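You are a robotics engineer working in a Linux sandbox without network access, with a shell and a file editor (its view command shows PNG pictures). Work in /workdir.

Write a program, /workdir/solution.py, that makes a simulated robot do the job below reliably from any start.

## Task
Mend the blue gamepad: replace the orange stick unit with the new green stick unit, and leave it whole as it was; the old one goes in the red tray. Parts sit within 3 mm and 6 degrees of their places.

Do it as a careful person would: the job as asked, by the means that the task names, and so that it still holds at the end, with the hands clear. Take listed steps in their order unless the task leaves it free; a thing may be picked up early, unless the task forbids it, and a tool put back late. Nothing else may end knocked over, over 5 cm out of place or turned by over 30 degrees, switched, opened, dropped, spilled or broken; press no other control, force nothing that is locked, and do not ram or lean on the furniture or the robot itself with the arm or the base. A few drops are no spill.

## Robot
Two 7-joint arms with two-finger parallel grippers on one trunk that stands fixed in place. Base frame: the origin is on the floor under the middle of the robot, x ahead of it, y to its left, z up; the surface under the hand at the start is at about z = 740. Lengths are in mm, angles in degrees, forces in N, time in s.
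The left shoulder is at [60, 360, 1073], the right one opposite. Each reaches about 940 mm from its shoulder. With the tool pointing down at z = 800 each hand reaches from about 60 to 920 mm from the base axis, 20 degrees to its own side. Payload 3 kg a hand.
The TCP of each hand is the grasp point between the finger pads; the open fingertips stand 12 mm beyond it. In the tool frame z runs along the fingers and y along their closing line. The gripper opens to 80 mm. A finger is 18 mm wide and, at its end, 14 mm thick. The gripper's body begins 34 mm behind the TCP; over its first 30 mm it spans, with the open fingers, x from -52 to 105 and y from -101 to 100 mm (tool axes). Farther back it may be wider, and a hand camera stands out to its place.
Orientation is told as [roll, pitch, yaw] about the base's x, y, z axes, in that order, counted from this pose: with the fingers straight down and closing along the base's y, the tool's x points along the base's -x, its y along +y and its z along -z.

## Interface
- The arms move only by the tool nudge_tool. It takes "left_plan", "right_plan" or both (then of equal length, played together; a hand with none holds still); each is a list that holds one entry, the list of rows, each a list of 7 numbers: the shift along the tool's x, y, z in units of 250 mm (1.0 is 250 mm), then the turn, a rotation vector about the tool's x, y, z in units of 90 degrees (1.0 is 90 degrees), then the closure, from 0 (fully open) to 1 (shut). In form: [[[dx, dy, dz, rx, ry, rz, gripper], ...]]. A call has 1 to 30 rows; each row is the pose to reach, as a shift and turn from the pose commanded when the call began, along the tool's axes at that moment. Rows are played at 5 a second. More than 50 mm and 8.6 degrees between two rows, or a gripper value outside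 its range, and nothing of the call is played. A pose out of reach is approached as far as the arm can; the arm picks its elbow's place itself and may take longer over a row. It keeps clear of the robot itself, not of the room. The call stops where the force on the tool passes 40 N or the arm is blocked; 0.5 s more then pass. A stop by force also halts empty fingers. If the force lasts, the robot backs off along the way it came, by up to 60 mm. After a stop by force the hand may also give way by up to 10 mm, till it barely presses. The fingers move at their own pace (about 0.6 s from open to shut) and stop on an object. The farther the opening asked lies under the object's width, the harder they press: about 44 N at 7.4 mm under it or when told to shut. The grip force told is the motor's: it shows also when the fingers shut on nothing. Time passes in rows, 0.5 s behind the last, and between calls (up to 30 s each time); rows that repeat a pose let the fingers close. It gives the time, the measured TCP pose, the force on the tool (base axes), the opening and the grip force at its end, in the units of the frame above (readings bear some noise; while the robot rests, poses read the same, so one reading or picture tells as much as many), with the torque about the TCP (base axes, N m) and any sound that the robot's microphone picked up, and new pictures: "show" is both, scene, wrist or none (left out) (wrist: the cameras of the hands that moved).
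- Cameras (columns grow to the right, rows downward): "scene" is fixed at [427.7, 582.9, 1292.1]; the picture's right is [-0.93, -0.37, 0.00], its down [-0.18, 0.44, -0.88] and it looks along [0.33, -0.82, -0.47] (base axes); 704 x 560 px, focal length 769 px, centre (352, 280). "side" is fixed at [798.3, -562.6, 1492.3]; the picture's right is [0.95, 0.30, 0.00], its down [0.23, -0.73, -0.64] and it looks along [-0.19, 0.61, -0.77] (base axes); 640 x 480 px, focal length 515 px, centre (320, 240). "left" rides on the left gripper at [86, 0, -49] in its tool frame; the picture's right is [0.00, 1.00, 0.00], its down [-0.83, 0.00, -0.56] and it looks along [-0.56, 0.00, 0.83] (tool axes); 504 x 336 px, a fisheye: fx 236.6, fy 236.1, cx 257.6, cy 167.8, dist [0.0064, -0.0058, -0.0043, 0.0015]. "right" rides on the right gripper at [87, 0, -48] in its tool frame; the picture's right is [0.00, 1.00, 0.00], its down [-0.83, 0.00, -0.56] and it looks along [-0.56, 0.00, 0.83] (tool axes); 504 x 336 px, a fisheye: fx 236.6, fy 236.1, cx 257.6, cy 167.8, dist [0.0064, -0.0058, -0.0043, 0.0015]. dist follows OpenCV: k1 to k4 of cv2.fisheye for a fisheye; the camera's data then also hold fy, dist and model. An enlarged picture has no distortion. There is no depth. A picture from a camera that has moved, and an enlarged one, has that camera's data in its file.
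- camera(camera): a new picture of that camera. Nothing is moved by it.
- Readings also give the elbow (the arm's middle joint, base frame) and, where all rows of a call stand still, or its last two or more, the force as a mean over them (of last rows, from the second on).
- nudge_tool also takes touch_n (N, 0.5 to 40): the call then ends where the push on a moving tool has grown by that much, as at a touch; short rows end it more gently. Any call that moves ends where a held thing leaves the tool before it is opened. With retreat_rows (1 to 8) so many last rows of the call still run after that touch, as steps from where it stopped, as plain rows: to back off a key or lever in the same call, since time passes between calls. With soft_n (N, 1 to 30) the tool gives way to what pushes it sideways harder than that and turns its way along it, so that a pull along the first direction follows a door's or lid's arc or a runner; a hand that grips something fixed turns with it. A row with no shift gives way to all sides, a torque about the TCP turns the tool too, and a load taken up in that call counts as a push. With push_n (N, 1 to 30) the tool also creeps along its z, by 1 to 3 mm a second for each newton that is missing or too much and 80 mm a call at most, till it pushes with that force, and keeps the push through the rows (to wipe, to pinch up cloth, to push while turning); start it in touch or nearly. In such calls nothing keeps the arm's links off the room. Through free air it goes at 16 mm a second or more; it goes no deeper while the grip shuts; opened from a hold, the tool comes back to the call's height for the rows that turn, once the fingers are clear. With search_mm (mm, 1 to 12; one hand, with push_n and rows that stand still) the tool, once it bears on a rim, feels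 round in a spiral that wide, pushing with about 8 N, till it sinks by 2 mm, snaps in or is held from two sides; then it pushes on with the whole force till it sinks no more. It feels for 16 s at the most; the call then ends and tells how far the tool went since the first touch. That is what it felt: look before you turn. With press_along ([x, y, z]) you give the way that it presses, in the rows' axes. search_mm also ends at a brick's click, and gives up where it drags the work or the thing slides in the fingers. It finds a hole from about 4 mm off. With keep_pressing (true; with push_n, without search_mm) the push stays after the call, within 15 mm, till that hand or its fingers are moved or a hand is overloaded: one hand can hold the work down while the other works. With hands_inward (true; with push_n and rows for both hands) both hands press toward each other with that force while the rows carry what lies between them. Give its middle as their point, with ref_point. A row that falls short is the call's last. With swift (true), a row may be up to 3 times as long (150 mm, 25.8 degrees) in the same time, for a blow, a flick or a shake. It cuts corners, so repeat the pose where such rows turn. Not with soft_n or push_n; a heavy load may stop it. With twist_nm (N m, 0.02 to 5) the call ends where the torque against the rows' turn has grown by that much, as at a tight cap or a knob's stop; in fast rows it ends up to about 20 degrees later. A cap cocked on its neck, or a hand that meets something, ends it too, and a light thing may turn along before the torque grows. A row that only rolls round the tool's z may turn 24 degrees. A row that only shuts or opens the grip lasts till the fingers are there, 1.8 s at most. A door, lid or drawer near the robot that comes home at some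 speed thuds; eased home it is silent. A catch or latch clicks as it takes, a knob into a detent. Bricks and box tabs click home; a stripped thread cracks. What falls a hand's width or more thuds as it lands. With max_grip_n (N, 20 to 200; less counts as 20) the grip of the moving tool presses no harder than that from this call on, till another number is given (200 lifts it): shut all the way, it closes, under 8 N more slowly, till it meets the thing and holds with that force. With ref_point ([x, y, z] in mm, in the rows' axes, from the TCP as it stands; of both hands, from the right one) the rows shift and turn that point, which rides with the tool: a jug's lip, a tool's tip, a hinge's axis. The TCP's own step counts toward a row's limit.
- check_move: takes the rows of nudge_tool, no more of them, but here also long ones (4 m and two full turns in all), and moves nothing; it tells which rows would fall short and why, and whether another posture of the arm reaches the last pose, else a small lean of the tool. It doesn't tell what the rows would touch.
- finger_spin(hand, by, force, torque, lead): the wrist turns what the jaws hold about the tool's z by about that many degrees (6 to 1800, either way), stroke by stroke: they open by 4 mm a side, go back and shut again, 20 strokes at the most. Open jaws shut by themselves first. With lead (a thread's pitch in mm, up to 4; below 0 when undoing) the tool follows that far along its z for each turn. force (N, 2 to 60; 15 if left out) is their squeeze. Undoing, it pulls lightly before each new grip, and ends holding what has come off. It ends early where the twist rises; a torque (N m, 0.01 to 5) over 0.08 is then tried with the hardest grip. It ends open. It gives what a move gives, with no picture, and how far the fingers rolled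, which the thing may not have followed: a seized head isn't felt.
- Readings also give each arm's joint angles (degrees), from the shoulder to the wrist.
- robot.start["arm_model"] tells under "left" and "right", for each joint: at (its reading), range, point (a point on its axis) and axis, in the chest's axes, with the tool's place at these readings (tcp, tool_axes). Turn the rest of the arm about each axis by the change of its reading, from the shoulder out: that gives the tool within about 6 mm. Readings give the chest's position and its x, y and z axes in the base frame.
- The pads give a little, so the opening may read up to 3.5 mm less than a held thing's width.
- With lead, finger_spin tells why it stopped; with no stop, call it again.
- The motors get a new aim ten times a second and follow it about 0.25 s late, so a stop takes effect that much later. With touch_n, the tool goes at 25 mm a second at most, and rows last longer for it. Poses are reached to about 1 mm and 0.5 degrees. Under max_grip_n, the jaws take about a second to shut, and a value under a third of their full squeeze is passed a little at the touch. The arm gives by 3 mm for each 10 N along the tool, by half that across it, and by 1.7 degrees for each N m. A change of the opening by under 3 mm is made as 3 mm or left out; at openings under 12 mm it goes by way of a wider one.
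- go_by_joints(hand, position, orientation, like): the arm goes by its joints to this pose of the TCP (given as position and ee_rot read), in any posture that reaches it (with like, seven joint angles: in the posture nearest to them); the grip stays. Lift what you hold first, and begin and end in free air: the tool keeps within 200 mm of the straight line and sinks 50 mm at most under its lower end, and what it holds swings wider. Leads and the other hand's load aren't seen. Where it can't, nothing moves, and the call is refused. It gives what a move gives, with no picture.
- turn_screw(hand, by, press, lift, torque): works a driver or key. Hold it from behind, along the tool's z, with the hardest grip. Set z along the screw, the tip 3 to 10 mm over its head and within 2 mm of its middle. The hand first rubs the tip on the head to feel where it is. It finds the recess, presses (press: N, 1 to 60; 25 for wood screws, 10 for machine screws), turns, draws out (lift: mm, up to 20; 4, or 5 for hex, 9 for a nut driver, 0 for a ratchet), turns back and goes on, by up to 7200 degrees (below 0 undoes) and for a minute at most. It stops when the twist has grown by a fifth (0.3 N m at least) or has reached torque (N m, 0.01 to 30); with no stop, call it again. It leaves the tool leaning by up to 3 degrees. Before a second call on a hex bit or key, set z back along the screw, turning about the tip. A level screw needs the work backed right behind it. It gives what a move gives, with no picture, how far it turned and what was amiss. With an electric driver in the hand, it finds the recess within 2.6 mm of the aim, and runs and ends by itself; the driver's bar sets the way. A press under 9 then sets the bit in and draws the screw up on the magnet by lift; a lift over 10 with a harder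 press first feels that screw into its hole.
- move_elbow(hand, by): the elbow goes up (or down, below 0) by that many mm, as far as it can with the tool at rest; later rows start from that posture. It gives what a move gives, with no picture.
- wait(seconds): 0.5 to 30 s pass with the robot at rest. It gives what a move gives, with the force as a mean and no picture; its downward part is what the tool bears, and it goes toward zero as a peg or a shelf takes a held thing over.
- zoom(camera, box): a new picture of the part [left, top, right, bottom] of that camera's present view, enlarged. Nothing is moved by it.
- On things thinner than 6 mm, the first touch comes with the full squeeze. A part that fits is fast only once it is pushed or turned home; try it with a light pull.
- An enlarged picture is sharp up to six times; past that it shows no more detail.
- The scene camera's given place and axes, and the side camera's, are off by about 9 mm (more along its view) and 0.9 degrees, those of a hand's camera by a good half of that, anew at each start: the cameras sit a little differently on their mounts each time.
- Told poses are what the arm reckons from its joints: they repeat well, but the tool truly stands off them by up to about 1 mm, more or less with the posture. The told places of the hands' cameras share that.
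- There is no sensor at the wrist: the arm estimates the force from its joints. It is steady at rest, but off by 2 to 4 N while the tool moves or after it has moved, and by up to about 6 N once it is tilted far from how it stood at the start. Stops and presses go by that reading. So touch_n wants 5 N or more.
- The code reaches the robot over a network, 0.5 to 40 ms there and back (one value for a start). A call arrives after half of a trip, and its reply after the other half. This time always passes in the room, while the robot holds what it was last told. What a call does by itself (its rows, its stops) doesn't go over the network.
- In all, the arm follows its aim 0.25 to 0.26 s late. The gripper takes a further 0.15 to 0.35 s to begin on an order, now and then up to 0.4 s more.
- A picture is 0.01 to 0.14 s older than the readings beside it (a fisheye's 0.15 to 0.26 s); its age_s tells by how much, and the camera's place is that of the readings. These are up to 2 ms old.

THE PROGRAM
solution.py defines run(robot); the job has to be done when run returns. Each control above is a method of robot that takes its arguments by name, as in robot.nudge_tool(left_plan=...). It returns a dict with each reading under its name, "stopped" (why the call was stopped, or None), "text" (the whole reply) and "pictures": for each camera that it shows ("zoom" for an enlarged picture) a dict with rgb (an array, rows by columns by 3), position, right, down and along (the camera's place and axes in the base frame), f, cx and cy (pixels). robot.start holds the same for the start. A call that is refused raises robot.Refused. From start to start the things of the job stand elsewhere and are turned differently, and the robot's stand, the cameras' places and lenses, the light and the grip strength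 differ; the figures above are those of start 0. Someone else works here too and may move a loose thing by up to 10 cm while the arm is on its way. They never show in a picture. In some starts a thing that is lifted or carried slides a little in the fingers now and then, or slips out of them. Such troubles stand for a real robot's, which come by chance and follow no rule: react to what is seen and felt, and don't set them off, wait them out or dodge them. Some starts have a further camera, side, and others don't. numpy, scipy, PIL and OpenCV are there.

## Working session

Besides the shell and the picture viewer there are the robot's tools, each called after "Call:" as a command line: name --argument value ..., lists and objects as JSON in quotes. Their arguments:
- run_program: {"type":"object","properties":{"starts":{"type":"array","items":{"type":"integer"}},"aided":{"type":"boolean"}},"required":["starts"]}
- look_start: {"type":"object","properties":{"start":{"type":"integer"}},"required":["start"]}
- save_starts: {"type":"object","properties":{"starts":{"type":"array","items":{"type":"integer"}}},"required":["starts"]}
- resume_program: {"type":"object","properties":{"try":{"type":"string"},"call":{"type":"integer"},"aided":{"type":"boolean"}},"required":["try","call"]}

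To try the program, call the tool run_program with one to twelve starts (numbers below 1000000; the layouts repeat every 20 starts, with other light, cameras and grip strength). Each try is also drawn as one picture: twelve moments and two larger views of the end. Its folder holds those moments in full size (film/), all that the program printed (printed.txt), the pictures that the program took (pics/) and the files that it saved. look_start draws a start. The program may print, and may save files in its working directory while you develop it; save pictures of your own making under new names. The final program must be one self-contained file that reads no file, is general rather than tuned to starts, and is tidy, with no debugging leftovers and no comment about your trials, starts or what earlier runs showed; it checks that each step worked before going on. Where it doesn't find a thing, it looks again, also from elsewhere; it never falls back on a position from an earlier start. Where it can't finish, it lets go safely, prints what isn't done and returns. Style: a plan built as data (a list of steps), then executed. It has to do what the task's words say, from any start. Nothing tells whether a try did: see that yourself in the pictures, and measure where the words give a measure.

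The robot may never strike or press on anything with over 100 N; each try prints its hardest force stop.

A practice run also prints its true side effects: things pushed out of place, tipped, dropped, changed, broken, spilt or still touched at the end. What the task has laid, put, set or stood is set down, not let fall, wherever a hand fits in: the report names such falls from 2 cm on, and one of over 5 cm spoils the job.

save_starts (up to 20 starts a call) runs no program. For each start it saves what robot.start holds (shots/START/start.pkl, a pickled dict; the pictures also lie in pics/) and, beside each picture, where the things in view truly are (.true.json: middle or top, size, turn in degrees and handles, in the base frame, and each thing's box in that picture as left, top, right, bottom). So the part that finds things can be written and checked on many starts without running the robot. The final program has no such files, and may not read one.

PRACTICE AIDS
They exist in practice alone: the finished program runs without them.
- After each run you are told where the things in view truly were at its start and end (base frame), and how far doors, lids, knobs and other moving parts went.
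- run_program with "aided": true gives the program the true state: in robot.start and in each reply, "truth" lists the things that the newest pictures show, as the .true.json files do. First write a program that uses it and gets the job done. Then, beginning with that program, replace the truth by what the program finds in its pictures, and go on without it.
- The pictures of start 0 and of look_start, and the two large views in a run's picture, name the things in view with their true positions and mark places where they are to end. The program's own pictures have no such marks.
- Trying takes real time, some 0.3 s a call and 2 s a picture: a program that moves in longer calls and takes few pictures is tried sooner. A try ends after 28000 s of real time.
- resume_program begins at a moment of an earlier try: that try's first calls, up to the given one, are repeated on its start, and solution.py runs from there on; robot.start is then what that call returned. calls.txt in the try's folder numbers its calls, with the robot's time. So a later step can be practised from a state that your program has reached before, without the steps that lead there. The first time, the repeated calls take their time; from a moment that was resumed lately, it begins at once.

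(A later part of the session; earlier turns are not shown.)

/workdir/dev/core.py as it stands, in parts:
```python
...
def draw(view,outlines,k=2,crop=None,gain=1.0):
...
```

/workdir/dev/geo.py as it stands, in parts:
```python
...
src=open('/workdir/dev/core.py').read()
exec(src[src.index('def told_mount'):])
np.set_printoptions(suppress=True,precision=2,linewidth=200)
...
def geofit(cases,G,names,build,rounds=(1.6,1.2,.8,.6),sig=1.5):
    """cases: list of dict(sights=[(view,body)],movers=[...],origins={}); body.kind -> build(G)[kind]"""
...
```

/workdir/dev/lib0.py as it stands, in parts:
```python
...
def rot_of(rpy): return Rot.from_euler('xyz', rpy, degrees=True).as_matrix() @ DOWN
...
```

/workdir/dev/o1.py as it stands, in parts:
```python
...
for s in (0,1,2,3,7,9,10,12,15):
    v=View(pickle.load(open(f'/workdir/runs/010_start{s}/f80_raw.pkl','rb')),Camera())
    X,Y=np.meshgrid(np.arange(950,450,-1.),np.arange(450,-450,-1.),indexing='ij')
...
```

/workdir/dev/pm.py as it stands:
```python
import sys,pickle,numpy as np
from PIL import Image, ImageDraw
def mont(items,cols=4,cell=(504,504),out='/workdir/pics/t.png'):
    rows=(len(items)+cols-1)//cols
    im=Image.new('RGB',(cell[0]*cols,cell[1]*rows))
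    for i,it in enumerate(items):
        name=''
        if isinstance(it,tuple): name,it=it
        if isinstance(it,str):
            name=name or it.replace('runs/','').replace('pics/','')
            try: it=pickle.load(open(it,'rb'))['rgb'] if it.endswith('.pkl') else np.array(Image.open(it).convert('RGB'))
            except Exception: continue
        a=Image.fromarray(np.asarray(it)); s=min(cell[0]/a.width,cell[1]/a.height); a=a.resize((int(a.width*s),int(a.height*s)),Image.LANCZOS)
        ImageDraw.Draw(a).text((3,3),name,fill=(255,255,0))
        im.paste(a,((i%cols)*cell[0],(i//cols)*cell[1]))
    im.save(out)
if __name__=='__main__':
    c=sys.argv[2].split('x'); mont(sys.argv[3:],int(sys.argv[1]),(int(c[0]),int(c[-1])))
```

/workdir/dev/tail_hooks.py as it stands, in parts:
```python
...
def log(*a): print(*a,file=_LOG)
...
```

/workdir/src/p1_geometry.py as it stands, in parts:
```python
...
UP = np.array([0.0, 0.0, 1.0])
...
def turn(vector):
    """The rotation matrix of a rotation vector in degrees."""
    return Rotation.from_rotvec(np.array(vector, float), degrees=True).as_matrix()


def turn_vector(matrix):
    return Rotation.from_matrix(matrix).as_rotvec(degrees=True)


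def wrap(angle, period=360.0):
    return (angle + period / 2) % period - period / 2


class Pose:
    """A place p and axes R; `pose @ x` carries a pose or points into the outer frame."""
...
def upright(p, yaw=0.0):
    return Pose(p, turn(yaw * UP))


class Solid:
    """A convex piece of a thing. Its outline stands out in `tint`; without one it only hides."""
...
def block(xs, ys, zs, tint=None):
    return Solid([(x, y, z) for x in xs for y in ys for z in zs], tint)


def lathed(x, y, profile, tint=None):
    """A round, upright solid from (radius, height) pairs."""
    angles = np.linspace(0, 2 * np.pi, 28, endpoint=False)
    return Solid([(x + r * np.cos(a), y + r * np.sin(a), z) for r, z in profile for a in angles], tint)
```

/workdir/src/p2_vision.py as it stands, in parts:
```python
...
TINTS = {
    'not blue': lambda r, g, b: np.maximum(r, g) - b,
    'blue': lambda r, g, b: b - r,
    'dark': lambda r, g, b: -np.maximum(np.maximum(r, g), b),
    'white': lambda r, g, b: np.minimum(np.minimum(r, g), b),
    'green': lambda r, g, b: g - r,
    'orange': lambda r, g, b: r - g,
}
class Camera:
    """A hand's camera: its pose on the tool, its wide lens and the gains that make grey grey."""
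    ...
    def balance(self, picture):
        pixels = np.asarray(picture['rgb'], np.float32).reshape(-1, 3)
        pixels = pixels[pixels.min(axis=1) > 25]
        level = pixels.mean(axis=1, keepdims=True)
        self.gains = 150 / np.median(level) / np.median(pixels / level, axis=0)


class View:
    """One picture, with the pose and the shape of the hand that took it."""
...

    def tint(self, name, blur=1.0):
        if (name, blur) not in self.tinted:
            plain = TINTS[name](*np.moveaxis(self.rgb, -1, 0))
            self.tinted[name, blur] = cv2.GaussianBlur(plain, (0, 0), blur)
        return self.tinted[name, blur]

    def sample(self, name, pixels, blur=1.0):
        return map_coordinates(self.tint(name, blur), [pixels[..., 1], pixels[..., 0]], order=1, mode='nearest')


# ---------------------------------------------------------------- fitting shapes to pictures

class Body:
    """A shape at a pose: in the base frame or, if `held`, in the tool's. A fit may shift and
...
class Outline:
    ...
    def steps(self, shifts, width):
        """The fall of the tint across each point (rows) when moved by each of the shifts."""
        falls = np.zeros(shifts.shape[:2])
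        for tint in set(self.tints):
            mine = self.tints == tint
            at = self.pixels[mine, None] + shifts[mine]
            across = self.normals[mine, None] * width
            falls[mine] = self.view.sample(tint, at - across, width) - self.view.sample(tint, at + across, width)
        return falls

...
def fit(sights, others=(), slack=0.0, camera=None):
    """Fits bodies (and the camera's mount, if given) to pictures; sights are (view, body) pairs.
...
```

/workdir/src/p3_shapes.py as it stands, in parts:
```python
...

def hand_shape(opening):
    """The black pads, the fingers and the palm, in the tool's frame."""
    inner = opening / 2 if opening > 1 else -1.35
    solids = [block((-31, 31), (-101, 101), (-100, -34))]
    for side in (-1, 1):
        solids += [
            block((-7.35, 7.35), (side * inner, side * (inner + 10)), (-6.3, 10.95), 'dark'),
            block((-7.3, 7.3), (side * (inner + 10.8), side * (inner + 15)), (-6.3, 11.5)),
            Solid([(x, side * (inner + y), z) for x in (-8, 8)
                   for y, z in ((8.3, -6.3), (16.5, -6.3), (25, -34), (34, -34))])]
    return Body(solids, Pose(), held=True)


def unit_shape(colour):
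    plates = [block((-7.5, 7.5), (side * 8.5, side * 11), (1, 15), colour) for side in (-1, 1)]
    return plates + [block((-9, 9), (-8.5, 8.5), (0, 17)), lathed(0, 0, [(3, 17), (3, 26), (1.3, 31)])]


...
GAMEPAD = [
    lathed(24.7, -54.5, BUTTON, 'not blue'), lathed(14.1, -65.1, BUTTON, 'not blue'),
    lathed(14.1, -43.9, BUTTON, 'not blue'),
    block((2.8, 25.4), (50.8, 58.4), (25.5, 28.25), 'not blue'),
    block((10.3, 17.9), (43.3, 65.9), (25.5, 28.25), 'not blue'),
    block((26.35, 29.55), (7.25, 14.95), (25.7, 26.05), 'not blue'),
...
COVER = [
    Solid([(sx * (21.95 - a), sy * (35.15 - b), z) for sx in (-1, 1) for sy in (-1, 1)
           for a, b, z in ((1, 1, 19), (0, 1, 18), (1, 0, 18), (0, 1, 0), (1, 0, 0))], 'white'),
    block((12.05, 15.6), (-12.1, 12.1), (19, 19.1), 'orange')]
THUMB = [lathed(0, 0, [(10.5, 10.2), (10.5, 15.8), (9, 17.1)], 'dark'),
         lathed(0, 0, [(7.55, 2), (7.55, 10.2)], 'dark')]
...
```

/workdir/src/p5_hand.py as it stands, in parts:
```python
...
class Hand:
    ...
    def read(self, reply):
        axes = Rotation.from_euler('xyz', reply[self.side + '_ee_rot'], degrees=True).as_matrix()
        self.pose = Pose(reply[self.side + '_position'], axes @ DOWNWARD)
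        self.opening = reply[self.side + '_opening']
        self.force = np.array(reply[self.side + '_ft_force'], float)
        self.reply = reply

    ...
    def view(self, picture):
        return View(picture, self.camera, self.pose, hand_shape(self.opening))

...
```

View /workdir/pics/t.png

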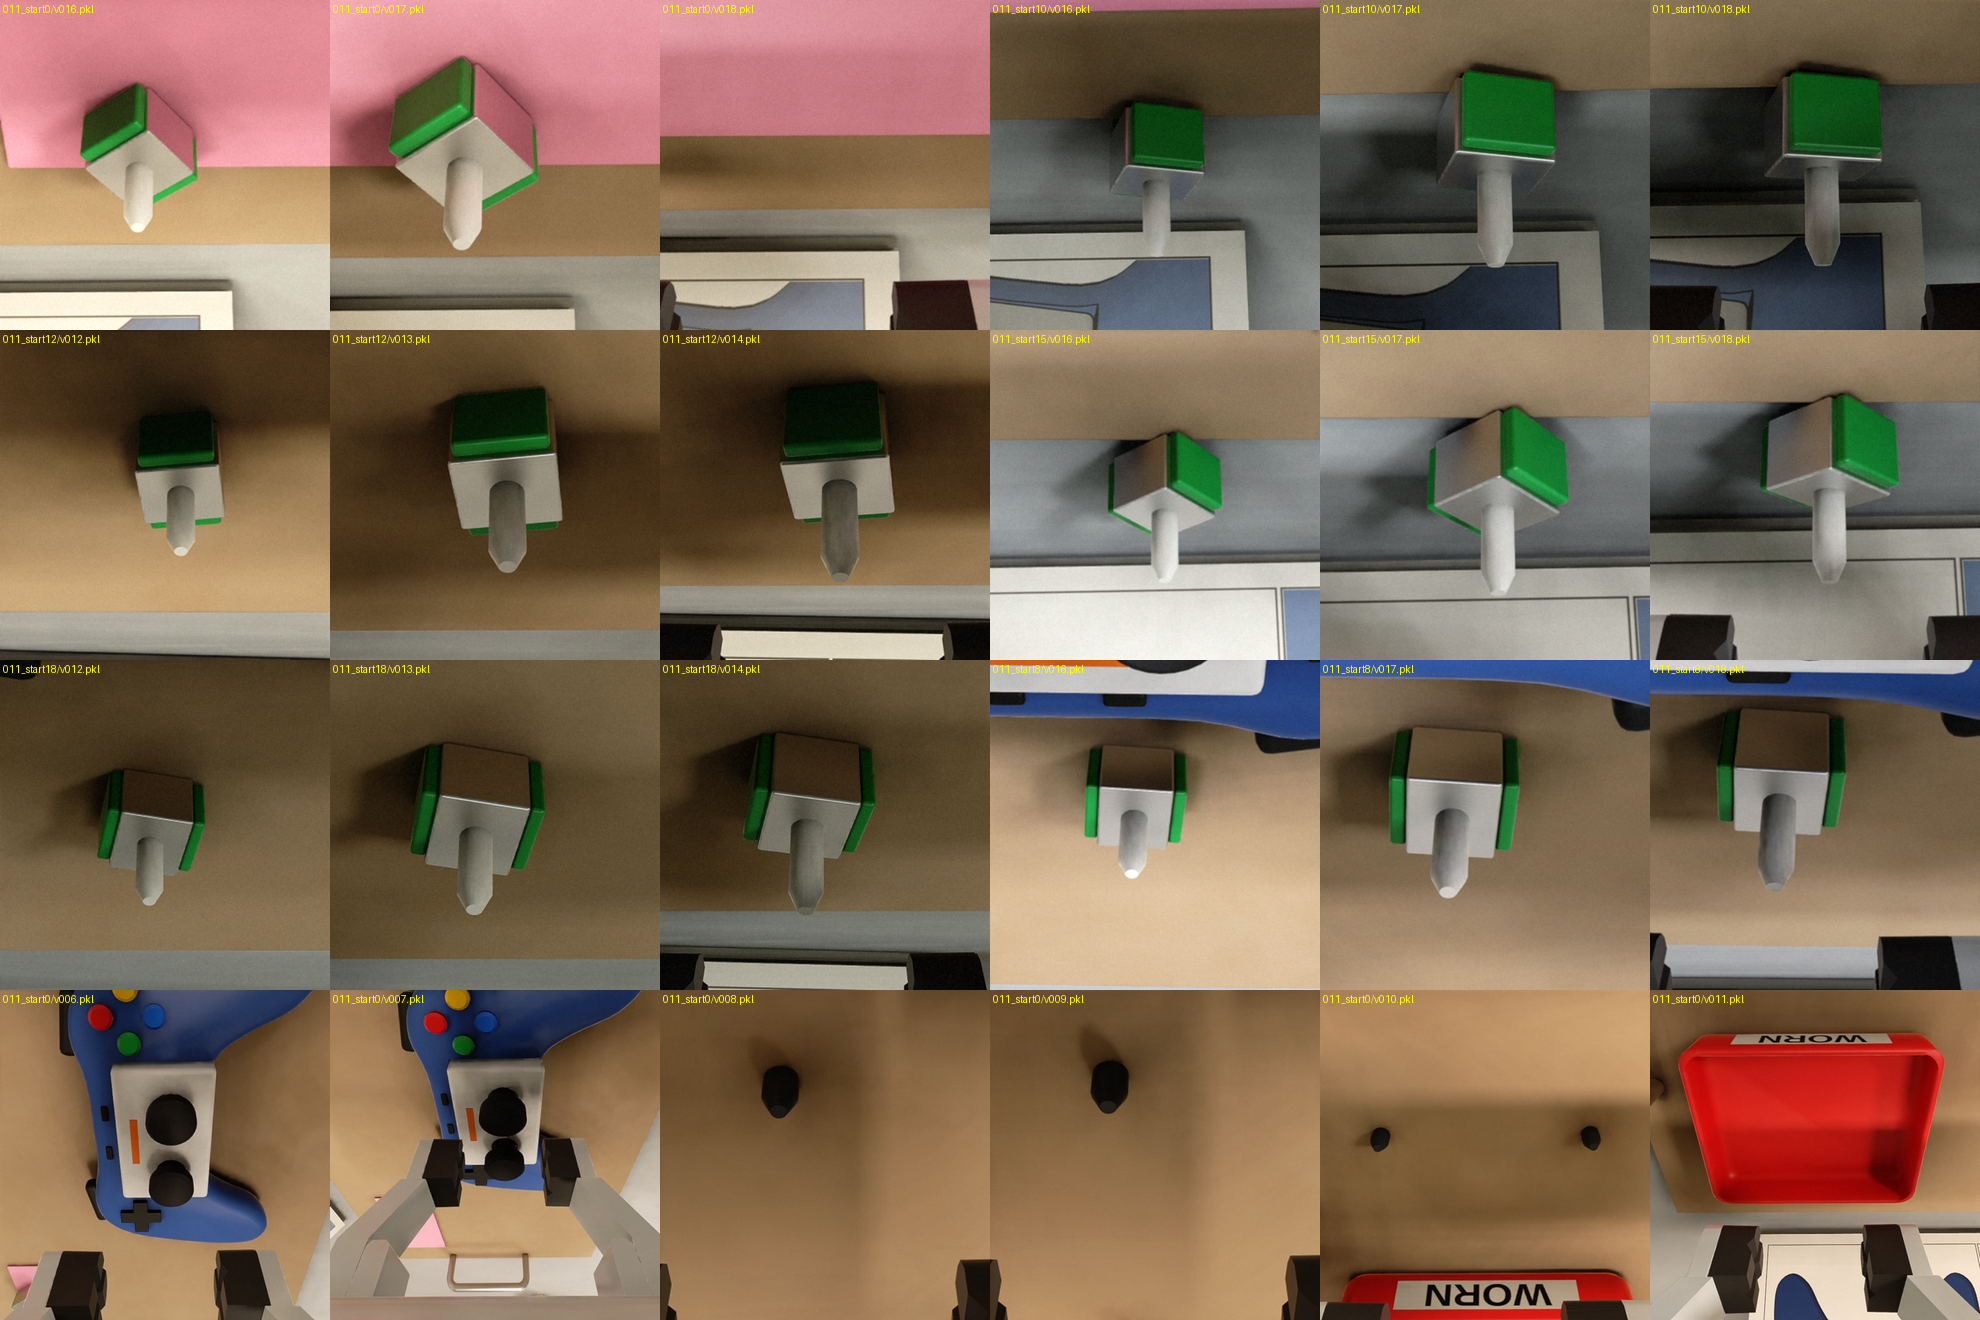

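```bash
cd /workdir; python3 - <<'EOF'
s=open('src/p2_vision.py').read()
a=s.index("    def tint(self, name, blur=1.0):"); b=s.index("# ---------------------------------------------------------------- fitting shapes")
s=s[:a]+'''    def sample(self, tint, pixels, blur):
        if (tint, blur) not in self.tinted:
            plain = TINTS[tint](*np.moveaxis(self.rgb, -1, 0))
            self.tinted[tint, blur] = cv2.GaussianBlur(plain, (0, 0), blur)
        return map_coordinates(self.tinted[tint, blur], [pixels[..., 1], pixels[..., 0]], order=1, mode='nearest')

    def fall(self, tint, inner, outer, blur):
        """How much a tint falls from the inner to the outer pixels; for 'any', how the colour changes."""
        if tint == 'any':
            return np.hypot(self.fall('light', inner, outer, blur), self.fall('warm', inner, outer, blur)) * 0.7
        return self.sample(tint, inner, blur) - self.sample(tint, outer, blur)


'''+s[b:]
s=s.replace("""falls[mine] = self.view.sample(tint, at - across, width) - self.view.sample(tint, at + across, width)""","""falls[mine] = self.view.fall(tint, at - across, at + across, width)""")
s=s.replace("""    'blue': lambda r, g, b: b - r,
""","""    'warm': lambda r, g, b: r - b,
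    'light': lambda r, g, b: (r + g + b) / 3,
""")
s=s.replace("""    'green': lambda r, g, b: g - r,""","""    'green': lambda r, g, b: 200 * (g - np.maximum(r, b)) / (r + g + b + 40),""")
s=s.replace("""    'orange': lambda r, g, b: r - g,""","""    'orange': lambda r, g, b: 200 * (r - g) / (r + g + b + 40),""")
open('src/p2_vision.py','w').write(s)
s=open('dev/geo.py').read()
s=s.replace("p[12]_","p[1-4]_").replace("exec(src[src.index('def told_mount'):])","exec(src[src.index('def draw'):])")
s+='''
def load(run,n,cams):
    d=pickle.load(open(f'/workdir/runs/{run}/v{n:03d}.pkl','rb')); tool=Pose(*d['tool'])
    if d['side'] not in cams: cams[d['side']]=Camera(d,tool); cams[d['side']].gains=d['gains']
    c=cams[d['side']]; c.gains=d['gains']
    v=View(d,c,tool,hand_shape(d['opening'])); v.d=d; v.n=n; return v
def loadm(run,n):
    cams={}; v=load(run,n,cams); v.camera.pose=Pose(*v.d['mount']); return v
def tags(run):
    out=[]
    for l in open(f'/workdir/runs/{run}/log.txt'):
        w=l.split()
        if w and w[0]=='view': out.append((int(w[1]),w[2],' '.join(w[3:])))
    return out
def truthC(s):
    for f in glob.glob(f'/workdir/shots/{s%20}/pics/*.true.json'):
        for t in json.load(open(f))['things']:
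            if t['name']=='brown work board': return np.array([t['centre'][0]-21,t['centre'][1],746])
def moved(solids,pose): return [Solid(pose@s.points,s.tint) for s in solids]
'''
open('dev/geo.py','w').write(s)
EOF
cat > dev/g5.py <<'EOF'
from geo import *
WHOLE=GAMEPAD+moved(COVER,Pose([0,0,15]))+moved(THUMB,Pose([-3.1,17.66,32]))+moved(THUMB,Pose([-3.1,-17.66,32]))
G=dict(pw=7.5,p0=8.5,p1=11,pz0=1,pz1=15,pc=.5,bx=9,by=8.5,bz=17,sr=3,sz=26,tr=1.3,tz=31,gr=3,gz=5,gt=1.3,gh=10)
def build(G):
    g=type('g',(),G)
    U=[Solid([(sx*(g.pw-c),s*y,z) for sx in(-1,1) for y,c in((g.p0,0),(g.p1-g.pc,0),(g.p1,g.pc)) for z in(g.pz0+c,g.pz1-c)],'green') for s in(-1,1)]
    U+=[block((-8.5,8.5),(-8.2,8.2),(0,16.5)),block((-g.bx,g.bx),(-g.by,g.by),(g.bz-.1,g.bz),'any'),lathed(0,0,[(g.sr,g.bz),(g.sr,g.sz),(g.tr,g.tz)],'any')]
    return dict(unit=U,peg=[lathed(0,0,[(g.gr,0),(g.gr,g.gz),(g.gt,g.gh)],'dark')])
def calib(run,s):
    cams={}; V={}
    for n,side,tag in tags(run): V.setdefault(side,{})[tag]=load(run,n,cams)
    for side,v in V.items():
        if 'f0' not in v: continue
        cam=cams[side]; p0=cam.pose
        v['f80'].hand=hand_shape(80); v['f0'].hand=hand_shape(0)
        sights=[(v[k],v[k].hand) for k in('f0','f80')]+[(v[k],Body(WHOLE,upright(truthC(s)),(9,9,9,0,0,3))) for k in('pad0','pad90') if k in v]
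        fit(sights,slack=12,camera=cam); fit(sights,slack=3,camera=cam); fit(sights,camera=cam)
        if __name__=='__main__': print(s,side,cam.pose.p-p0.p,turn_vector(cam.pose.R@p0.R.T),[round(float(b.match),2) for _,b in sights],[(b.pose.p-truthC(s),round(float(b.pose.yaw),2)) for _,b in sights[2:]])
    return V
if __name__=='__main__':
  cases=[]; S=build(G); ims=[]
  for s in (0,10,12,15,18,8):
    V=calib(f'011_start{s}',s); v=V['left'] if 'left' in V else V['right']
    T=[t for t in v['unit0'].d['truth'] if t['name']=='green stick unit' and t['centre'][2]<768][0]
    best=None
    for tl in ([0,0,0],[0,20,0]):
        R=turn(tl)@turn((T['yaw']+90)*UP); b=Body(S['unit'],Pose(np.array(T['centre'])-R@[0,0,15.5],R),(5,5,2,15,15,10)); b.kind='unit'
        sights=[(v[k],b) for k in('unit0','unit1','unit2') if not(s==0 and k=='unit2')]
        fit(sights,slack=5); fit(sights)
        if best is None or b.match>best[0].match: best=b,sights
    b,sights=best
    print('  unit',b.pose@[0,0,15.5]-T['centre'],b.pose.p[2],round(wrap(b.pose.yaw-90-T['yaw'],180),1),round(b.pose.tilt,1),T['tilt'],round(b.match,2))
    if T['tilt']==0: b.pose=upright([*b.pose.p[:2],T['foot_top_z'][0]],b.pose.yaw); b.leeway=np.array([3,3,.15,.05,.05,3])
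    cases.append(dict(sights=sights,movers=[b],origins={b:b.pose}))
    r=V['right']
    for k,y in enumerate((-167,-226)):
        b=Body(S['peg'],Pose(truthC(s)+[-20,y,0]),(5,5,.05,0,0,0)); b.kind='peg'; sights=[(r[f'peg{k}'],b),(r['peg2'],b)]
        fit(sights,slack=8); print('  peg',b.pose.p-truthC(s),round(b.match,2),end='')
        cases.append(dict(sights=sights,movers=[b],origins={b:upright([*b.pose.p[:2],746])}))
    print()
  G=geofit(cases,G,list(G),build,rounds=(1.6,1.2,1.2,.8,.8,.6,.6))
  for c in cases:
    b=c['movers'][0]
    if b.kind=='unit': ims.append(draw(c['sights'][1][0],c['outlines'],2,crop=15))
  ims+=[draw(c['sights'][0][0],c['outlines'],4,crop=15) for c in cases[1:3]]
  print(cases[-1]['movers'][0].pose.p-truthC(s),cases[-2]['movers'][0].pose.p-truthC(s))
  mont(ims,4,(400,440))
EOF
python3 dev/g5.py | sed 's/array//g'
```

```text
0 right [-7.44  2.45 -0.91] [-0.01 -0.89  0.55] [0.94, 0.65, 0.96, 0.98] [(([ 0.5 , -0.83, -2.04]), -0.14), (([-0.  ,  0.06, -0.62]), -0.24)]
0 left [-1.86  6.    2.27] [-0.08  0.45  0.27] [0.94, 0.63, 0.95] [(([ 0.48,  0.31, -1.43]), -0.1)]
  unit [ 0.32  0.82 -1.95] 745.5480453820194 0.1 0.4 0 0.73
  peg [ -14.33 -165.73   -0.  ] 0.42  peg [ -14.13 -225.45    0.01] 0.42
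10 right [-3.24  2.78 -3.05] [0.03 0.22 0.07] [0.96, 0.64, 0.95, 0.99] [(([ 0.32, -0.03, -1.41]), 0.16), (([-0.33,  0.6 , -0.48]), 0.03)]
10 left [ 3.08 -0.59 -1.97] [-0.31  0.31  0.31] [0.99, 0.73, 0.95] [(([1.55, 0.3 , 0.64]), 0.32)]
  unit [-4.04  0.09  4.73] 748.2437408622924 2.2 2.7 23 0.62
  peg [ -14.27 -163.99   -0.  ] 0.45  peg [ -14.07 -224.26   -0.  ] 0.34
12 right [-2.51  0.78  3.46] [0.18 0.52 0.35] [1.0, 0.78, 0.96, 1.0] [(([ 0.68,  0.72, -2.  ]), -0.09), (([-0.21,  2.5 , -0.96]), -0.22)]
  unit [ 0.15  1.64 -2.84] 742.6812097813308 -0.0 2.9 0 0.79
  peg [ -14.24 -164.25   -0.  ] 0.61  peg [ -14.59 -224.42    0.01] 0.44
15 right [ 0.43 -1.54 -0.26] [ 0.11 -0.24 -0.31] [0.95, 0.8, 0.96, 0.99] [(([ 0.85,  0.28, -2.83]), 0.03), (([ 0.6 ,  0.69, -0.51]), 0.04)]
15 left [ 8.91 -1.89 -5.62] [-0.04  0.1  -0.02] [0.94, 0.85, 0.95] [(([ 0.84,  0.44, -0.97]), 0.02)]
  unit [ 0.35 -0.51 -4.24] 738.6914084383473 2.7 13.5 16 0.67
  peg [ -14.1  -164.79   -0.  ] 0.42  peg [ -14.04 -224.66   -0.  ] 0.31
18 right [ 6.38  2.75 -0.84] [-0.02 -0.59 -0.19] [0.99, 0.79, 0.96, 0.99] [(([ 1.29, -0.86, -1.51]), -0.09), (([ 0.27,  0.21, -0.09]), -0.2)]
  unit [ 1.4  -0.35 -4.54] 740.9586966093103 -0.5 1.1 0 0.73
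  peg [ -14.01 -165.23    0.  ] 0.64  peg [ -13.99 -225.56   -0.  ] 0.56
8 right [-4.19  1.06  4.35] [-0.1  -0.06  0.12] [0.95, 0.68, 0.95, 0.97] [(([ 0.  , -0.56, -2.74]), -0.13), (([-0.23, -0.07, -1.1 ]), -0.27)]
8 left [ 0.1   5.81 -0.73] [ 0.28  0.13 -0.65] [0.94, 0.72, 0.96] [(([ 0.46,  0.33, -0.86]), 0.02)]
  unit [ 3.49 -0.17 -7.2 ] 738.3393386494241 0.7 4.1 0 0.62
  peg [ -14.14 -165.6     0.  ] 0.39  peg [ -13.95 -225.17    0.  ] 0.42
reach 1.6 mad 0.42 inl 0.407 step 2.45
reach 1.2 mad 0.305 inl 0.497 step 0.67
reach 1.2 mad 0.27 inl 0.537 step 0.58
reach 0.8 mad 0.216 inl 0.6 step 0.47
reach 0.8 mad 0.214 inl 0.608 step 0.39
reach 0.6 mad 0.169 inl 0.695 step 0.16
reach 0.6 mad 0.165 inl 0.699 step 0.94
pw=7.64 p0=7.96 p1=10.80 pz0=0.87? pz1=14.32? pc=0.27 bx=8.81 by=8.36 bz=16.01? sr=3.05 sz=26.14? tr=1.67 tz=30.74? gr=2.63 gz=3.54 gt=0.45? gh=10.38?
[ -14.32 -225.4     0.01] [ -14.33 -165.21    0.  ]
```

View /workdir/pics/t.png

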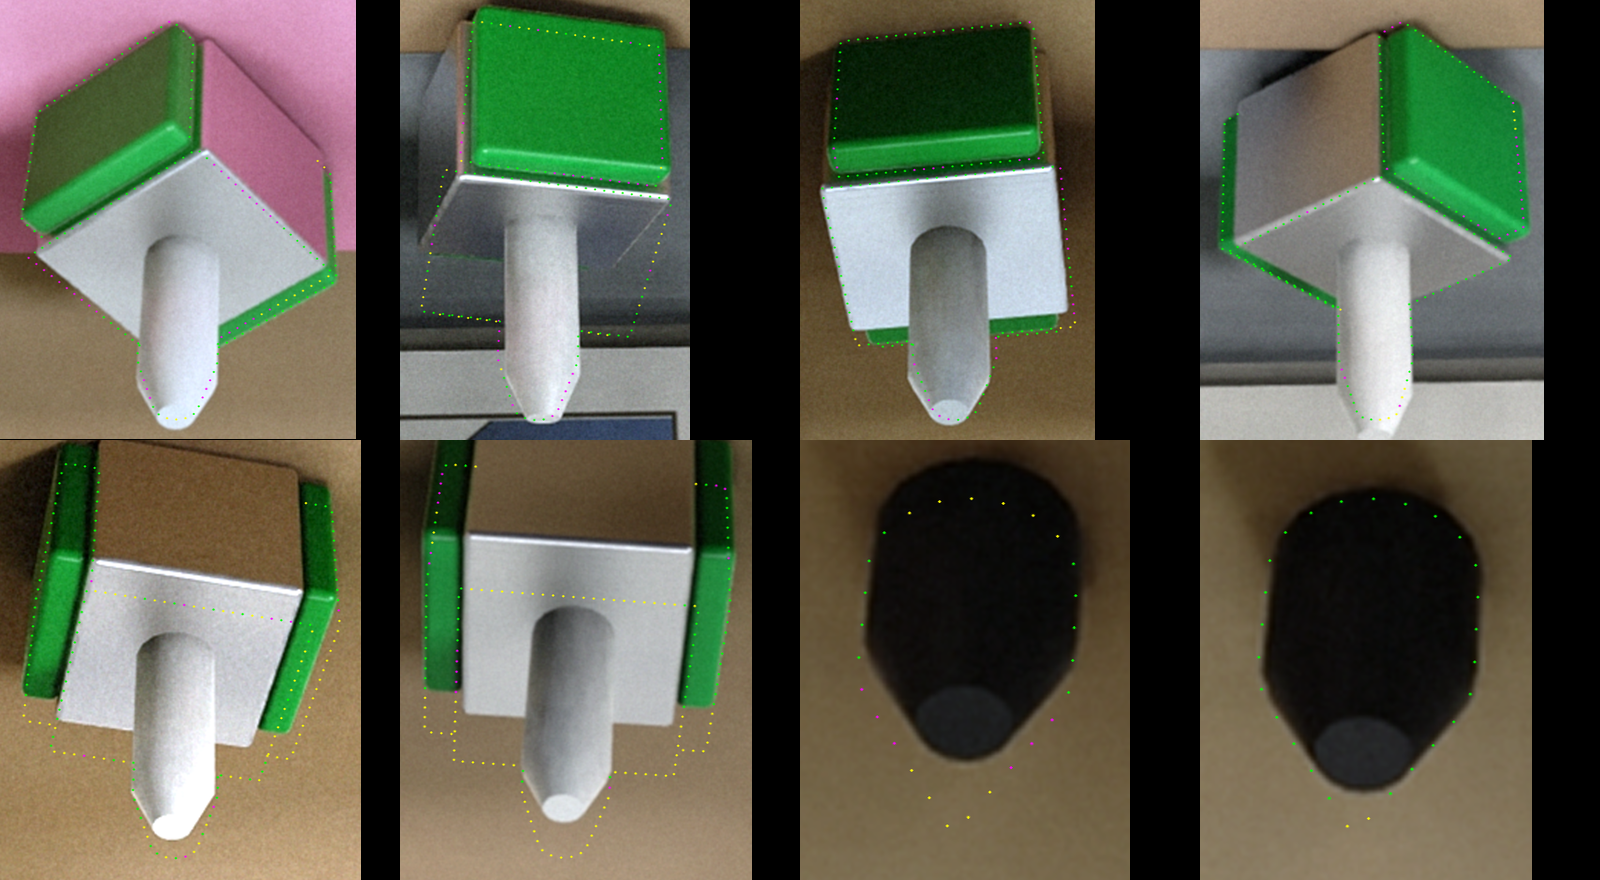

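```bash
cd /workdir; cat > dev/g6.py <<'EOF'
from geo import *
import re
from lib0 import rot_of
WHOLE=GAMEPAD+moved(COVER,Pose([0,0,15]))+moved(THUMB,Pose([-3.1,17.66,32]))+moved(THUMB,Pose([-3.1,-17.66,32]))
G=dict(px=9,pxr=-9,pz0=-4.5,pzr=-4.5,pz1=12,y0=8.6,y80=50,y40=30)
def build(G):
    g=type('g',(),G); out={'pad':WHOLE}
    for o,y in((0,g.y0),(40,g.y40),(80,g.y80)):
        h={0:-1.35,40:20,80:40}[o]; S=[block((-31,31),(-101,101),(-100,-34))]
        for s in(-1,1):
            S+=[Solid([(x,s*yy,z) for yy in(h,y) for x,z in((g.px,g.pz1),(g.px,g.pz0),(g.pxr,g.pzr),(g.pxr,10))],'dark')]
            S+=[Solid([(x,s*(h+yy),z) for x in(-9.5,9.5) for yy,z in((8,-4.5),(16.5,-4.5),(25,-34),(34,-34))])]
            if o: S+=[block((-11,11),(s*(h-1.5),s*(h+2)),(-6,14))]
        out[o]=S
    return out
def cases10(S):
    for s in (0,1,2,3,7,9,10,12,15,18):
        L=[l for l in open(f'/workdir/runs/010_start{s}/printed.txt') if l.startswith('right')]; V=[]; cam=None
        for name,l in zip(['f80','f40','f0',None,'c0','c1','c2','c3','c4','c5'],L):
            if not name: continue
            m=re.search(r'at \[(.*?)\] \[(.*?)\]',l); tool=Pose(np.array(m[1].split(),float),rot_of([float(x) for x in m[2].split(',')]))
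            p=pickle.load(open(f'/workdir/runs/010_start{s}/{name}.pkl','rb'))
            if cam is None: cam=Camera(p,tool); cam.balance(pickle.load(open(f'/workdir/runs/010_start{s}/f80_raw.pkl','rb')))
            V.append((name,View(p,cam,tool,None)))
        yield s,cam,V
def cases11(S):
    for s in (0,10,12,15,18,8):
        cams={}; V={}
        for n,side,tag in tags(f'011_start{s}'):
            if tag in('f0','f80','pad0','pad90','hover'): V.setdefault(side,[]).append((tag,load(f'011_start{s}',n,cams)))
        for side in V: yield s,cams[side],[(t,v) for t,v in V[side] if v.d['rgb'].shape[0]==504]
def make(s,cam,V,S):
    sights=[]; org={cam:cam.pose}
    for n,v in V:
        o=int(n[1:]) if n[0]=='f' else 40 if n in('pad90','hover') else 80
        v.hand=Body(S[o],Pose(),held=True); v.hand.kind=o; v.name=n
        if n[0]=='f': b=v.hand
        else: b=Body(S['pad'],upright(truthC(s)),(5,5,5,0,0,3)); b.kind='pad'; org[b]=b.pose
        sights.append((v,b))
    fit(sights,slack=12,camera=cam); fit(sights,slack=3,camera=cam);  O=fit(sights,camera=cam)
    return dict(sights=sights,movers=list(org),origins=org,outlines=O,cam=cam,s=s)
def rep(c):
    P=np.array([np.r_[b.pose.p-truthC(c['s']),b.pose.yaw] for v,b in c['sights'] if b.kind=='pad'])
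    print(c['s'],'pad',P.mean(0),P.std(0),P[:,2],[round(float(b.match),2) for v,b in c['sights'] if b.kind!='pad'])
if __name__=='__main__':
    S=build(G); cases=[make(*c,S) for c in (*cases10(S),*cases11(S))]
    for c in cases:
        for m in c['movers'][1:]: m.leeway=np.array([.3,.3,.2,.05,.05,.15])
    G=geofit(cases,G,[n for n in G if n not in('pzr','pz0')],build,rounds=(1.2,.8,.8,.6,.6,.6),sig=1)
    json.dump(G,open('/workdir/dev/G6.json','w'))
    S=build(G)
    for c in (*cases10(S),*cases11(S)): rep(make(*c,S))
    mont([draw(v,c['outlines'],3,crop=10) for c in (cases[0],cases[10]) for v,_ in c['sights'] if v.name in('f0','f80','f40')],3,(660,350))
EOF
python3 dev/g6.py | sed 's/array//g'
```

```text
reach 1.2 mad 0.093 inl 0.902 step 3.12
reach 0.8 mad 0.084 inl 0.929 step 1.32
reach 0.8 mad 0.083 inl 0.93 step 0.29
reach 0.6 mad 0.083 inl 0.932 step 0.21
reach 0.6 mad 0.083 inl 0.932 step 0.09
reach 0.6 mad 0.083 inl 0.932 step 0.03
px=7.42? pxr=-12.53 pz1=10.28? y0=8.58 y80=50.86? y40=30.31
0 pad [ 0.07 -0.07  0.17 -0.13] [0.35 0.1  0.55 0.11] [ 0.69 -1.01  0.25  0.39  0.43  0.25] [1.0, 1.0, 0.96]
1 pad [ 1.15  3.03 -3.56 -0.19] [5.67 2.93 1.38 0.14] [-4.3  -1.55 -4.54 -4.73 -4.57 -1.7 ] [0.47, 0.27, 0.6]
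2 pad [ 0.06 -0.38 -0.4  -0.2 ] [0.27 0.5  0.43 0.12] [-1.25 -0.5  -0.33  0.02 -0.34  0.02] [1.0, 0.96, 1.0]
3 pad [ 0.29  0.03 -0.21 -0.23] [0.22 0.29 0.5  0.16] [-0.37 -0.34  0.7  -0.5  -0.86  0.11] [0.97, 0.99, 1.0]
7 pad [ 0.3  -0.42  0.28 -0.23] [0.47 0.28 0.18 0.09] [ 0.35 -0.01  0.21  0.54  0.43  0.17] [0.98, 0.99, 1.0]
9 pad [ 0.35  0.11  0.45 -0.11] [0.44 0.69 0.65 0.1 ] [-0.55  0.23  1.57  0.77  0.12  0.55] [1.0, 0.99, 0.99]
10 pad [ 0.02  0.25  0.39 -0.17] [0.45 0.27 0.1  0.09] [0.49 0.38 0.39 0.41 0.19 0.47] [1.0, 1.0, 0.99]
12 pad [-0.31  1.51 -0.41 -0.06] [0.44 0.41 0.45 0.11] [-0.66 -1.   -0.81 -0.25  0.08  0.2 ] [1.0, 1.0, 1.0]
15 pad [ 0.2   0.55 -0.5  -0.1 ] [0.37 0.22 0.54 0.07] [-1.08 -1.35 -0.4  -0.13 -0.13  0.12] [0.98, 0.99, 0.97]
18 pad [ 0.27 -0.11  0.31 -0.23] [0.29 0.39 0.54 0.07] [-0.66  0.33  1.1   0.57  0.06  0.47] [0.98, 1.0, 1.0]
0 pad [ 0.18 -0.54  0.04 -0.24] [0.06 0.32 0.86 0.07] [-1.12  0.31  0.93] [0.99, 0.97]
0 pad [ 0.04  0.39 -0.69 -0.04] [0. 0. 0. 0.] [-0.69] [1.0, 1.0]
10 pad [-0.06 -0.06  0.34 -0.1 ] [0.07 0.21 0.53 0.07] [-0.38  0.54  0.87] [1.0, 1.0]
10 pad [0.92 0.05 1.6  0.09] [0. 0. 0. 0.] [1.6] [1.0, 1.0]
12 pad [-0.21  1.16 -0.33 -0.24] [0.06 0.39 0.5  0.05] [-1.03 -0.    0.06] [1.0, 1.0]
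15 pad [ 0.29  0.09 -0.38 -0.01] [0.27 0.14 1.01 0.03] [-1.79  0.53  0.12] [1.0, 0.97]
15 pad [ 4.   -2.02 -1.72 -3.98] [0. 0. 0. 0.] [-1.72] [0.56, 0.5]
18 pad [ 0.27 -0.77  0.11 -0.29] [0.34 0.24 0.59 0.05] [-0.68  0.75  0.25] [1.0, 1.0]
8 pad [ 0.2  -0.2  -0.83 -0.17] [0.59 0.42 0.99 0.07] [-2.17 -0.53  0.21] [0.97, 1.0]
8 pad [-0.21  0.4   0.08  0.03] [0. 0. 0. 0.] [0.08] [1.0, 0.97]
```

View /workdir/pics/t.png

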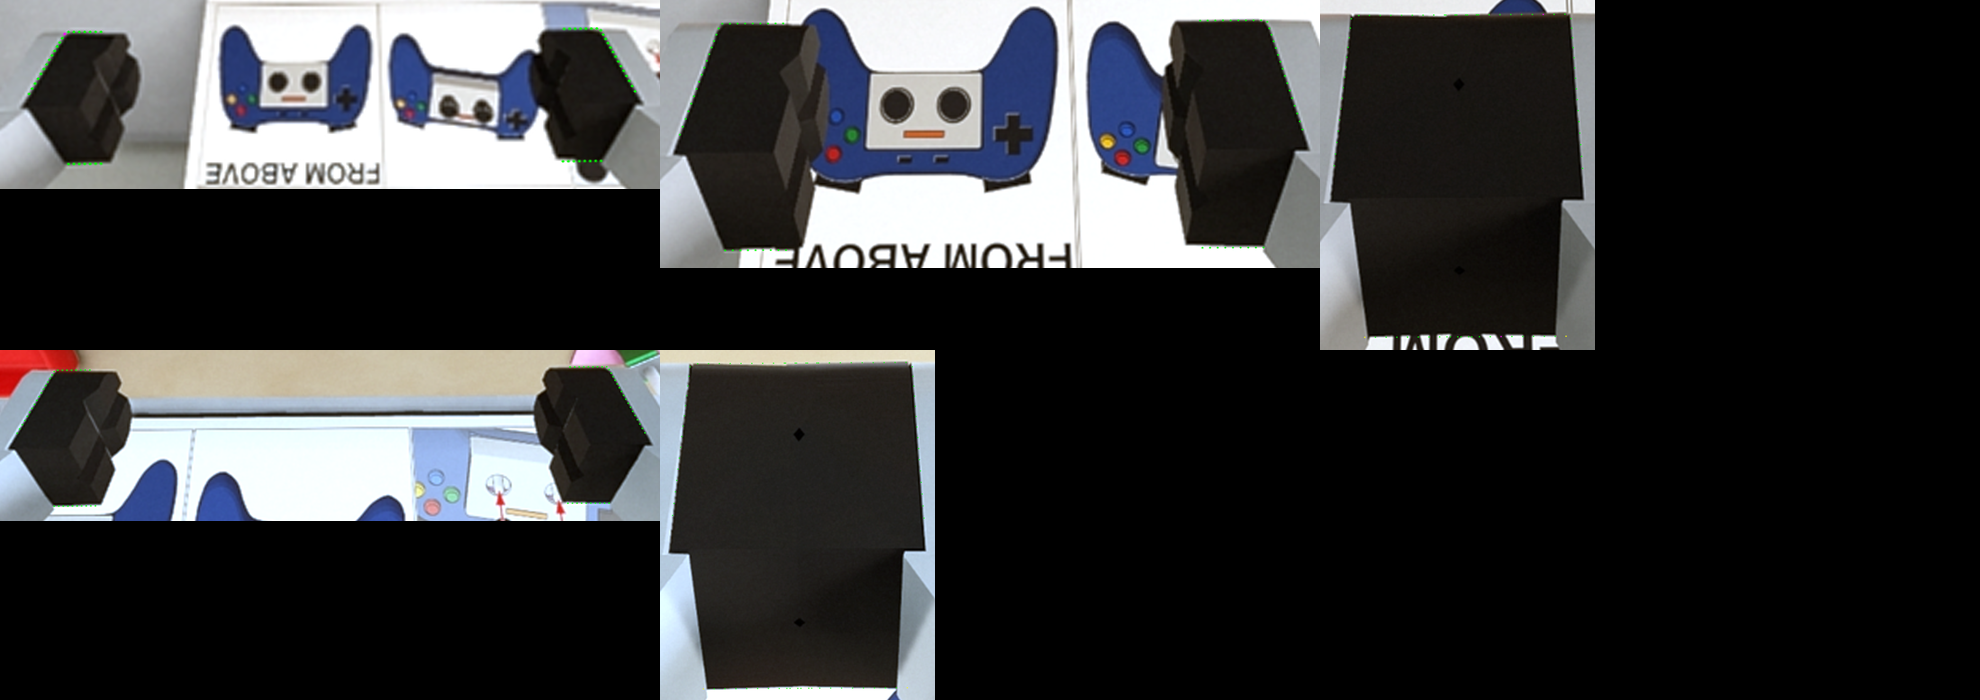

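```bash
cd /workdir; python3 - <<'EOF'
s=open('dev/g6.py').read()
s=s.replace("    fit(sights,slack=12,camera=cam); fit(sights,slack=3,camera=cam);  O=fit(sights,camera=cam)",
"""    f0=[x for x in sights if x[0].name=='f0']; gp=[x for x in sights if x[1].kind=='pad']
    fit(f0+gp,slack=14,camera=cam); fit(f0+gp,slack=3,camera=cam); fit(sights,slack=3,camera=cam);  O=fit(sights,camera=cam)""")
s=s.replace("G=dict(px=9,pxr=-9,pz0=-4.5,pzr=-4.5,pz1=12,y0=8.6,y80=50,y40=30)","G=dict(px=8.7,pxr=-9,pz0=-5.5,pzr=-6.2,pz1=9.3,y0=8.45,y80=50,y40=29.8)")
s=s.replace("not in('pzr','pz0')","not in('pxr','pz0','y80')").replace("(g.pxr,10)","(g.pxr,9)")
s=s.replace("        for m in c['movers'][1:]: m.leeway=np.array([.3,.3,.2,.05,.05,.15])","        for v,m in c['sights']:\n            if m.kind=='pad': m.leeway=np.array([.3,.3,.2,.05,.05,.15])*(4 if v.name=='pad0' else 1)")
s=s.replace("P.mean(0),P.std(0),P[:,2],","P.mean(0),P.std(0),")
open('dev/g6.py','w').write(s)
EOF
python3 dev/g6.py | sed 's/array//g' | tail -22
```

```text
reach 0.6 mad 0.082 inl 0.934 step 0.0
px=8.66 pzr=-6.01 pz1=9.40 y0=8.43 y40=29.83
0 pad [ 0.11 -0.07 -0.04 -0.16] [0.33 0.14 0.54 0.11] [0.94, 0.97, 0.94]
1 pad [ 0.05 -0.06  0.67 -0.15] [0.33 0.51 0.21 0.14] [0.93, 0.96, 0.96]
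2 pad [ 0.06 -0.4  -0.4  -0.21] [0.26 0.52 0.42 0.12] [0.96, 0.89, 0.98]
3 pad [ 0.31  0.02 -0.09 -0.25] [0.21 0.25 0.5  0.16] [0.96, 0.95, 1.0]
7 pad [ 0.31 -0.36  0.02 -0.23] [0.44 0.26 0.16 0.09] [0.94, 0.95, 0.99]
9 pad [ 0.39  0.16  0.32 -0.13] [0.4  0.66 0.65 0.1 ] [0.95, 0.95, 0.96]
10 pad [ 0.06  0.29  0.12 -0.15] [0.49 0.27 0.1  0.09] [0.92, 0.97, 0.99]
12 pad [-0.29  1.53 -0.45 -0.08] [0.44 0.41 0.45 0.11] [0.94, 0.98, 0.98]
15 pad [ 0.22  0.6  -0.63 -0.09] [0.32 0.24 0.53 0.07] [0.97, 0.95, 0.96]
18 pad [ 0.33 -0.04  0.22 -0.23] [0.27 0.37 0.54 0.07] [0.92, 0.99, 0.99]
0 pad [ 0.21 -0.55 -0.18 -0.24] [0.07 0.35 0.86 0.07] [0.96, 0.95]
0 pad [ 0.11  0.28 -0.77 -0.05] [0. 0. 0. 0.] [0.95, 0.99]
10 pad [-0.01 -0.03  0.06 -0.1 ] [0.07 0.26 0.53 0.06] [0.95, 0.98]
10 pad [1.06 0.05 1.4  0.07] [0. 0. 0. 0.] [0.95, 0.96]
12 pad [-0.18  1.19 -0.38 -0.23] [0.05 0.42 0.5  0.05] [0.98, 0.99]
15 pad [ 0.32  0.17 -0.54 -0.  ] [0.24 0.12 1.01 0.03] [0.93, 0.96]
15 pad [ 0.21  0.41 -0.09 -0.06] [0. 0. 0. 0.] [0.98, 0.98]
18 pad [ 0.36 -0.66 -0.01 -0.27] [0.4  0.34 0.59 0.05] [0.96, 1.0]
8 pad [ 0.22 -0.19 -0.85 -0.17] [0.58 0.43 0.99 0.07] [0.98, 0.98]
8 pad [-0.08  0.29 -0.1   0.01] [0. 0. 0. 0.] [0.95, 0.99]
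```

```bash
cd /workdir; python3 - <<'EOF'
s=open('src/p3_shapes.py').read()
a=s.index("def hand_shape"); b=s.index("def unit_shape")
s=s[:a]+'''def hand_shape(opening):
    """The black pads, the fingers and the palm, in the tool's frame."""
    inner = opening / 2 if opening > 1 else -1.57
    solids = [block((-31, 31), (-101, 101), (-100, -34))]
    for side in (-1, 1):
        solids += [
            Solid([(x, side * (inner + y), z) for y in (0, 10)
                   for x, z in ((8.66, 9.4), (8.66, -5.5), (-9, -6.0), (-9, 9))], 'dark'),
            Solid([(x, side * (inner + y), z) for x in (-9.5, 9.5)
                   for y, z in ((8.2, -5), (16.5, -5), (25, -34), (34, -34))]),
            block((-8.5, 8.5), (side * (inner + 11), side * (inner + 15)), (-5, 9))]
        if opening > 70:
            solids.append(block((-11, 11), (side * (inner - 1.5), side * (inner + 2)), (-7, 13)))
    return Body(solids, Pose(), held=True)


'''+s[b:]
open('src/p3_shapes.py','w').write(s)
s=open('dev/g5.py').read()
s=s.replace("        fit(sights,slack=12,camera=cam); fit(sights,slack=3,camera=cam); fit(sights,camera=cam)","        s0=sights[:1]+sights[2:]; fit(s0,slack=14,camera=cam); fit(s0,slack=3,camera=cam); fit(sights,slack=3,camera=cam); fit(sights,camera=cam)")
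s=s.replace("        if __name__=='__main__': print(s,side","        if 0: print(s,side")
a=s.index("    best=None"); b=s.index("    r=V['right']")
s=s[:a]+'''    for k in ('unit0','unit1','unit2'):
        if s==0 and k=='unit2': continue
        R=turn([0,T['tilt'],0])@turn((T['yaw']+90)*UP); P=np.array(T['centre'])-R@[0,0,15.5]
        if not T['tilt']: P[2]=T['foot_top_z'][0]
        b=Body(S['unit'],Pose(P,R),(3,3,.4,.1,.1,2) if not T['tilt'] else (3,3,1,5,5,5)); b.kind='unit'; org={b:b.pose}
        sights=[(v[k],b)]; fit(sights,slack=4); fit(sights)
        cases.append(dict(sights=sights,movers=[b],origins=org,T=T,s=s))
'''+s[b:]
s=s.replace("""        b=Body(S['peg'],Pose(truthC(s)+[-20,y,0]),(5,5,.05,0,0,0)); b.kind='peg'; sights=[(r[f'peg{k}'],b),(r['peg2'],b)]
        fit(sights,slack=8); print('  peg',b.pose.p-truthC(s),round(b.match,2),end='')
        cases.append(dict(sights=sights,movers=[b],origins={b:upright([*b.pose.p[:2],746])}))
    print()""","""      for vv in (r[f'peg{k}'],r['peg2']):
        b=Body(S['peg'],Pose(truthC(s)+[-14,y,0]),(1,1,.1,0,0,0)); b.kind='peg'; sights=[(vv,b)]; org={b:b.pose}
        fit(sights,slack=4); b.leeway=np.array([.3,.3,.1,0,0,0])
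        cases.append(dict(sights=sights,movers=[b],origins=org,s=s))""").replace("(-167,-226)","(-165,-225)")
s=s.replace("gr=3,gz=5,gt=1.3,gh=10","gr=2.7,gz=5,gt=1.3,gh=8").replace("pw=7.5,p0=8.5,p1=11,pz0=1,pz1=15,pc=.5,bx=9,by=8.5,bz=17","pw=7.6,p0=8.3,p1=11,pz0=1,pz1=15,pc=.5,bx=8.8,by=8.3,bz=17")
a=s.index("  for c in cases:\n    b=c['movers'][0]")
s=s[:a]+'''  for c in cases:
    b=c['movers'][0]; v=c['sights'][0][0]
    if b.kind=='unit' and v.d['tag']=='unit1':
        ims.append(draw(v,c['outlines'],2,crop=15)); T=c['T']
        print(c['s'],b.pose@[0,0,15.5]-T['centre'],round(wrap(b.pose.yaw-90-T['yaw'],180),1),round(b.pose.tilt,1),T['tilt'])
  P=[c for c in cases if c['movers'][0].kind=='peg']
  ims+=[draw(c['sights'][0][0],c['outlines'],4,crop=15) for c in P[:2]]
  print(np.array([c['movers'][0].pose.p-truthC(c['s']) for c in P[:8]]))
  mont(ims,4,(400,440))
'''
open('dev/g5.py','w').write(s)
EOF
python3 dev/g5.py | sed 's/array//g'
```

```text
reach 1.6 mad 0.232 inl 0.588 step 2.17
reach 1.2 mad 0.118 inl 0.755 step 0.82
reach 1.2 mad 0.085 inl 0.84 step 0.44
reach 0.8 mad 0.067 inl 0.901 step 0.9
reach 0.8 mad 0.062 inl 0.915 step 0.58
reach 0.6 mad 0.059 inl 0.93 step 0.16
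reach 0.6 mad 0.056 inl 0.926 step 0.15
pw=7.74 p0=7.63 p1=10.90 pz0=0.26? pz1=13.31? pc=0.23 bx=8.88 by=7.97 bz=14.32? sr=3.04 sz=26.60? tr=2.91 tz=28.00? gr=2.67 gz=3.44 gt=1.17 gh=6.91?
0 [-0.55  0.63  0.85] -0.6 0.0 0
10 [-1.58  0.57  0.11] -0.1 8.7 23
12 [-1.96  1.25  0.55] -0.6 0.0 0
15 [-1.6  -0.26  0.11] 1.3 15.7 16
18 [-1.53 -0.93  0.17] 0.1 0.0 0
8 [-1.1  -0.03  0.68] 0.0 0.0 0
[[ -14.09 -165.45   -0.04]
 [ -13.88 -164.91    0.01]
 [ -14.36 -225.11   -0.01]
 [ -14.   -225.33    0.01]
 [ -13.93 -164.64    0.04]
 [ -14.02 -164.92    0.  ]
 [ -14.18 -224.99    0.  ]
 [ -14.12 -224.35   -0.03]]
```

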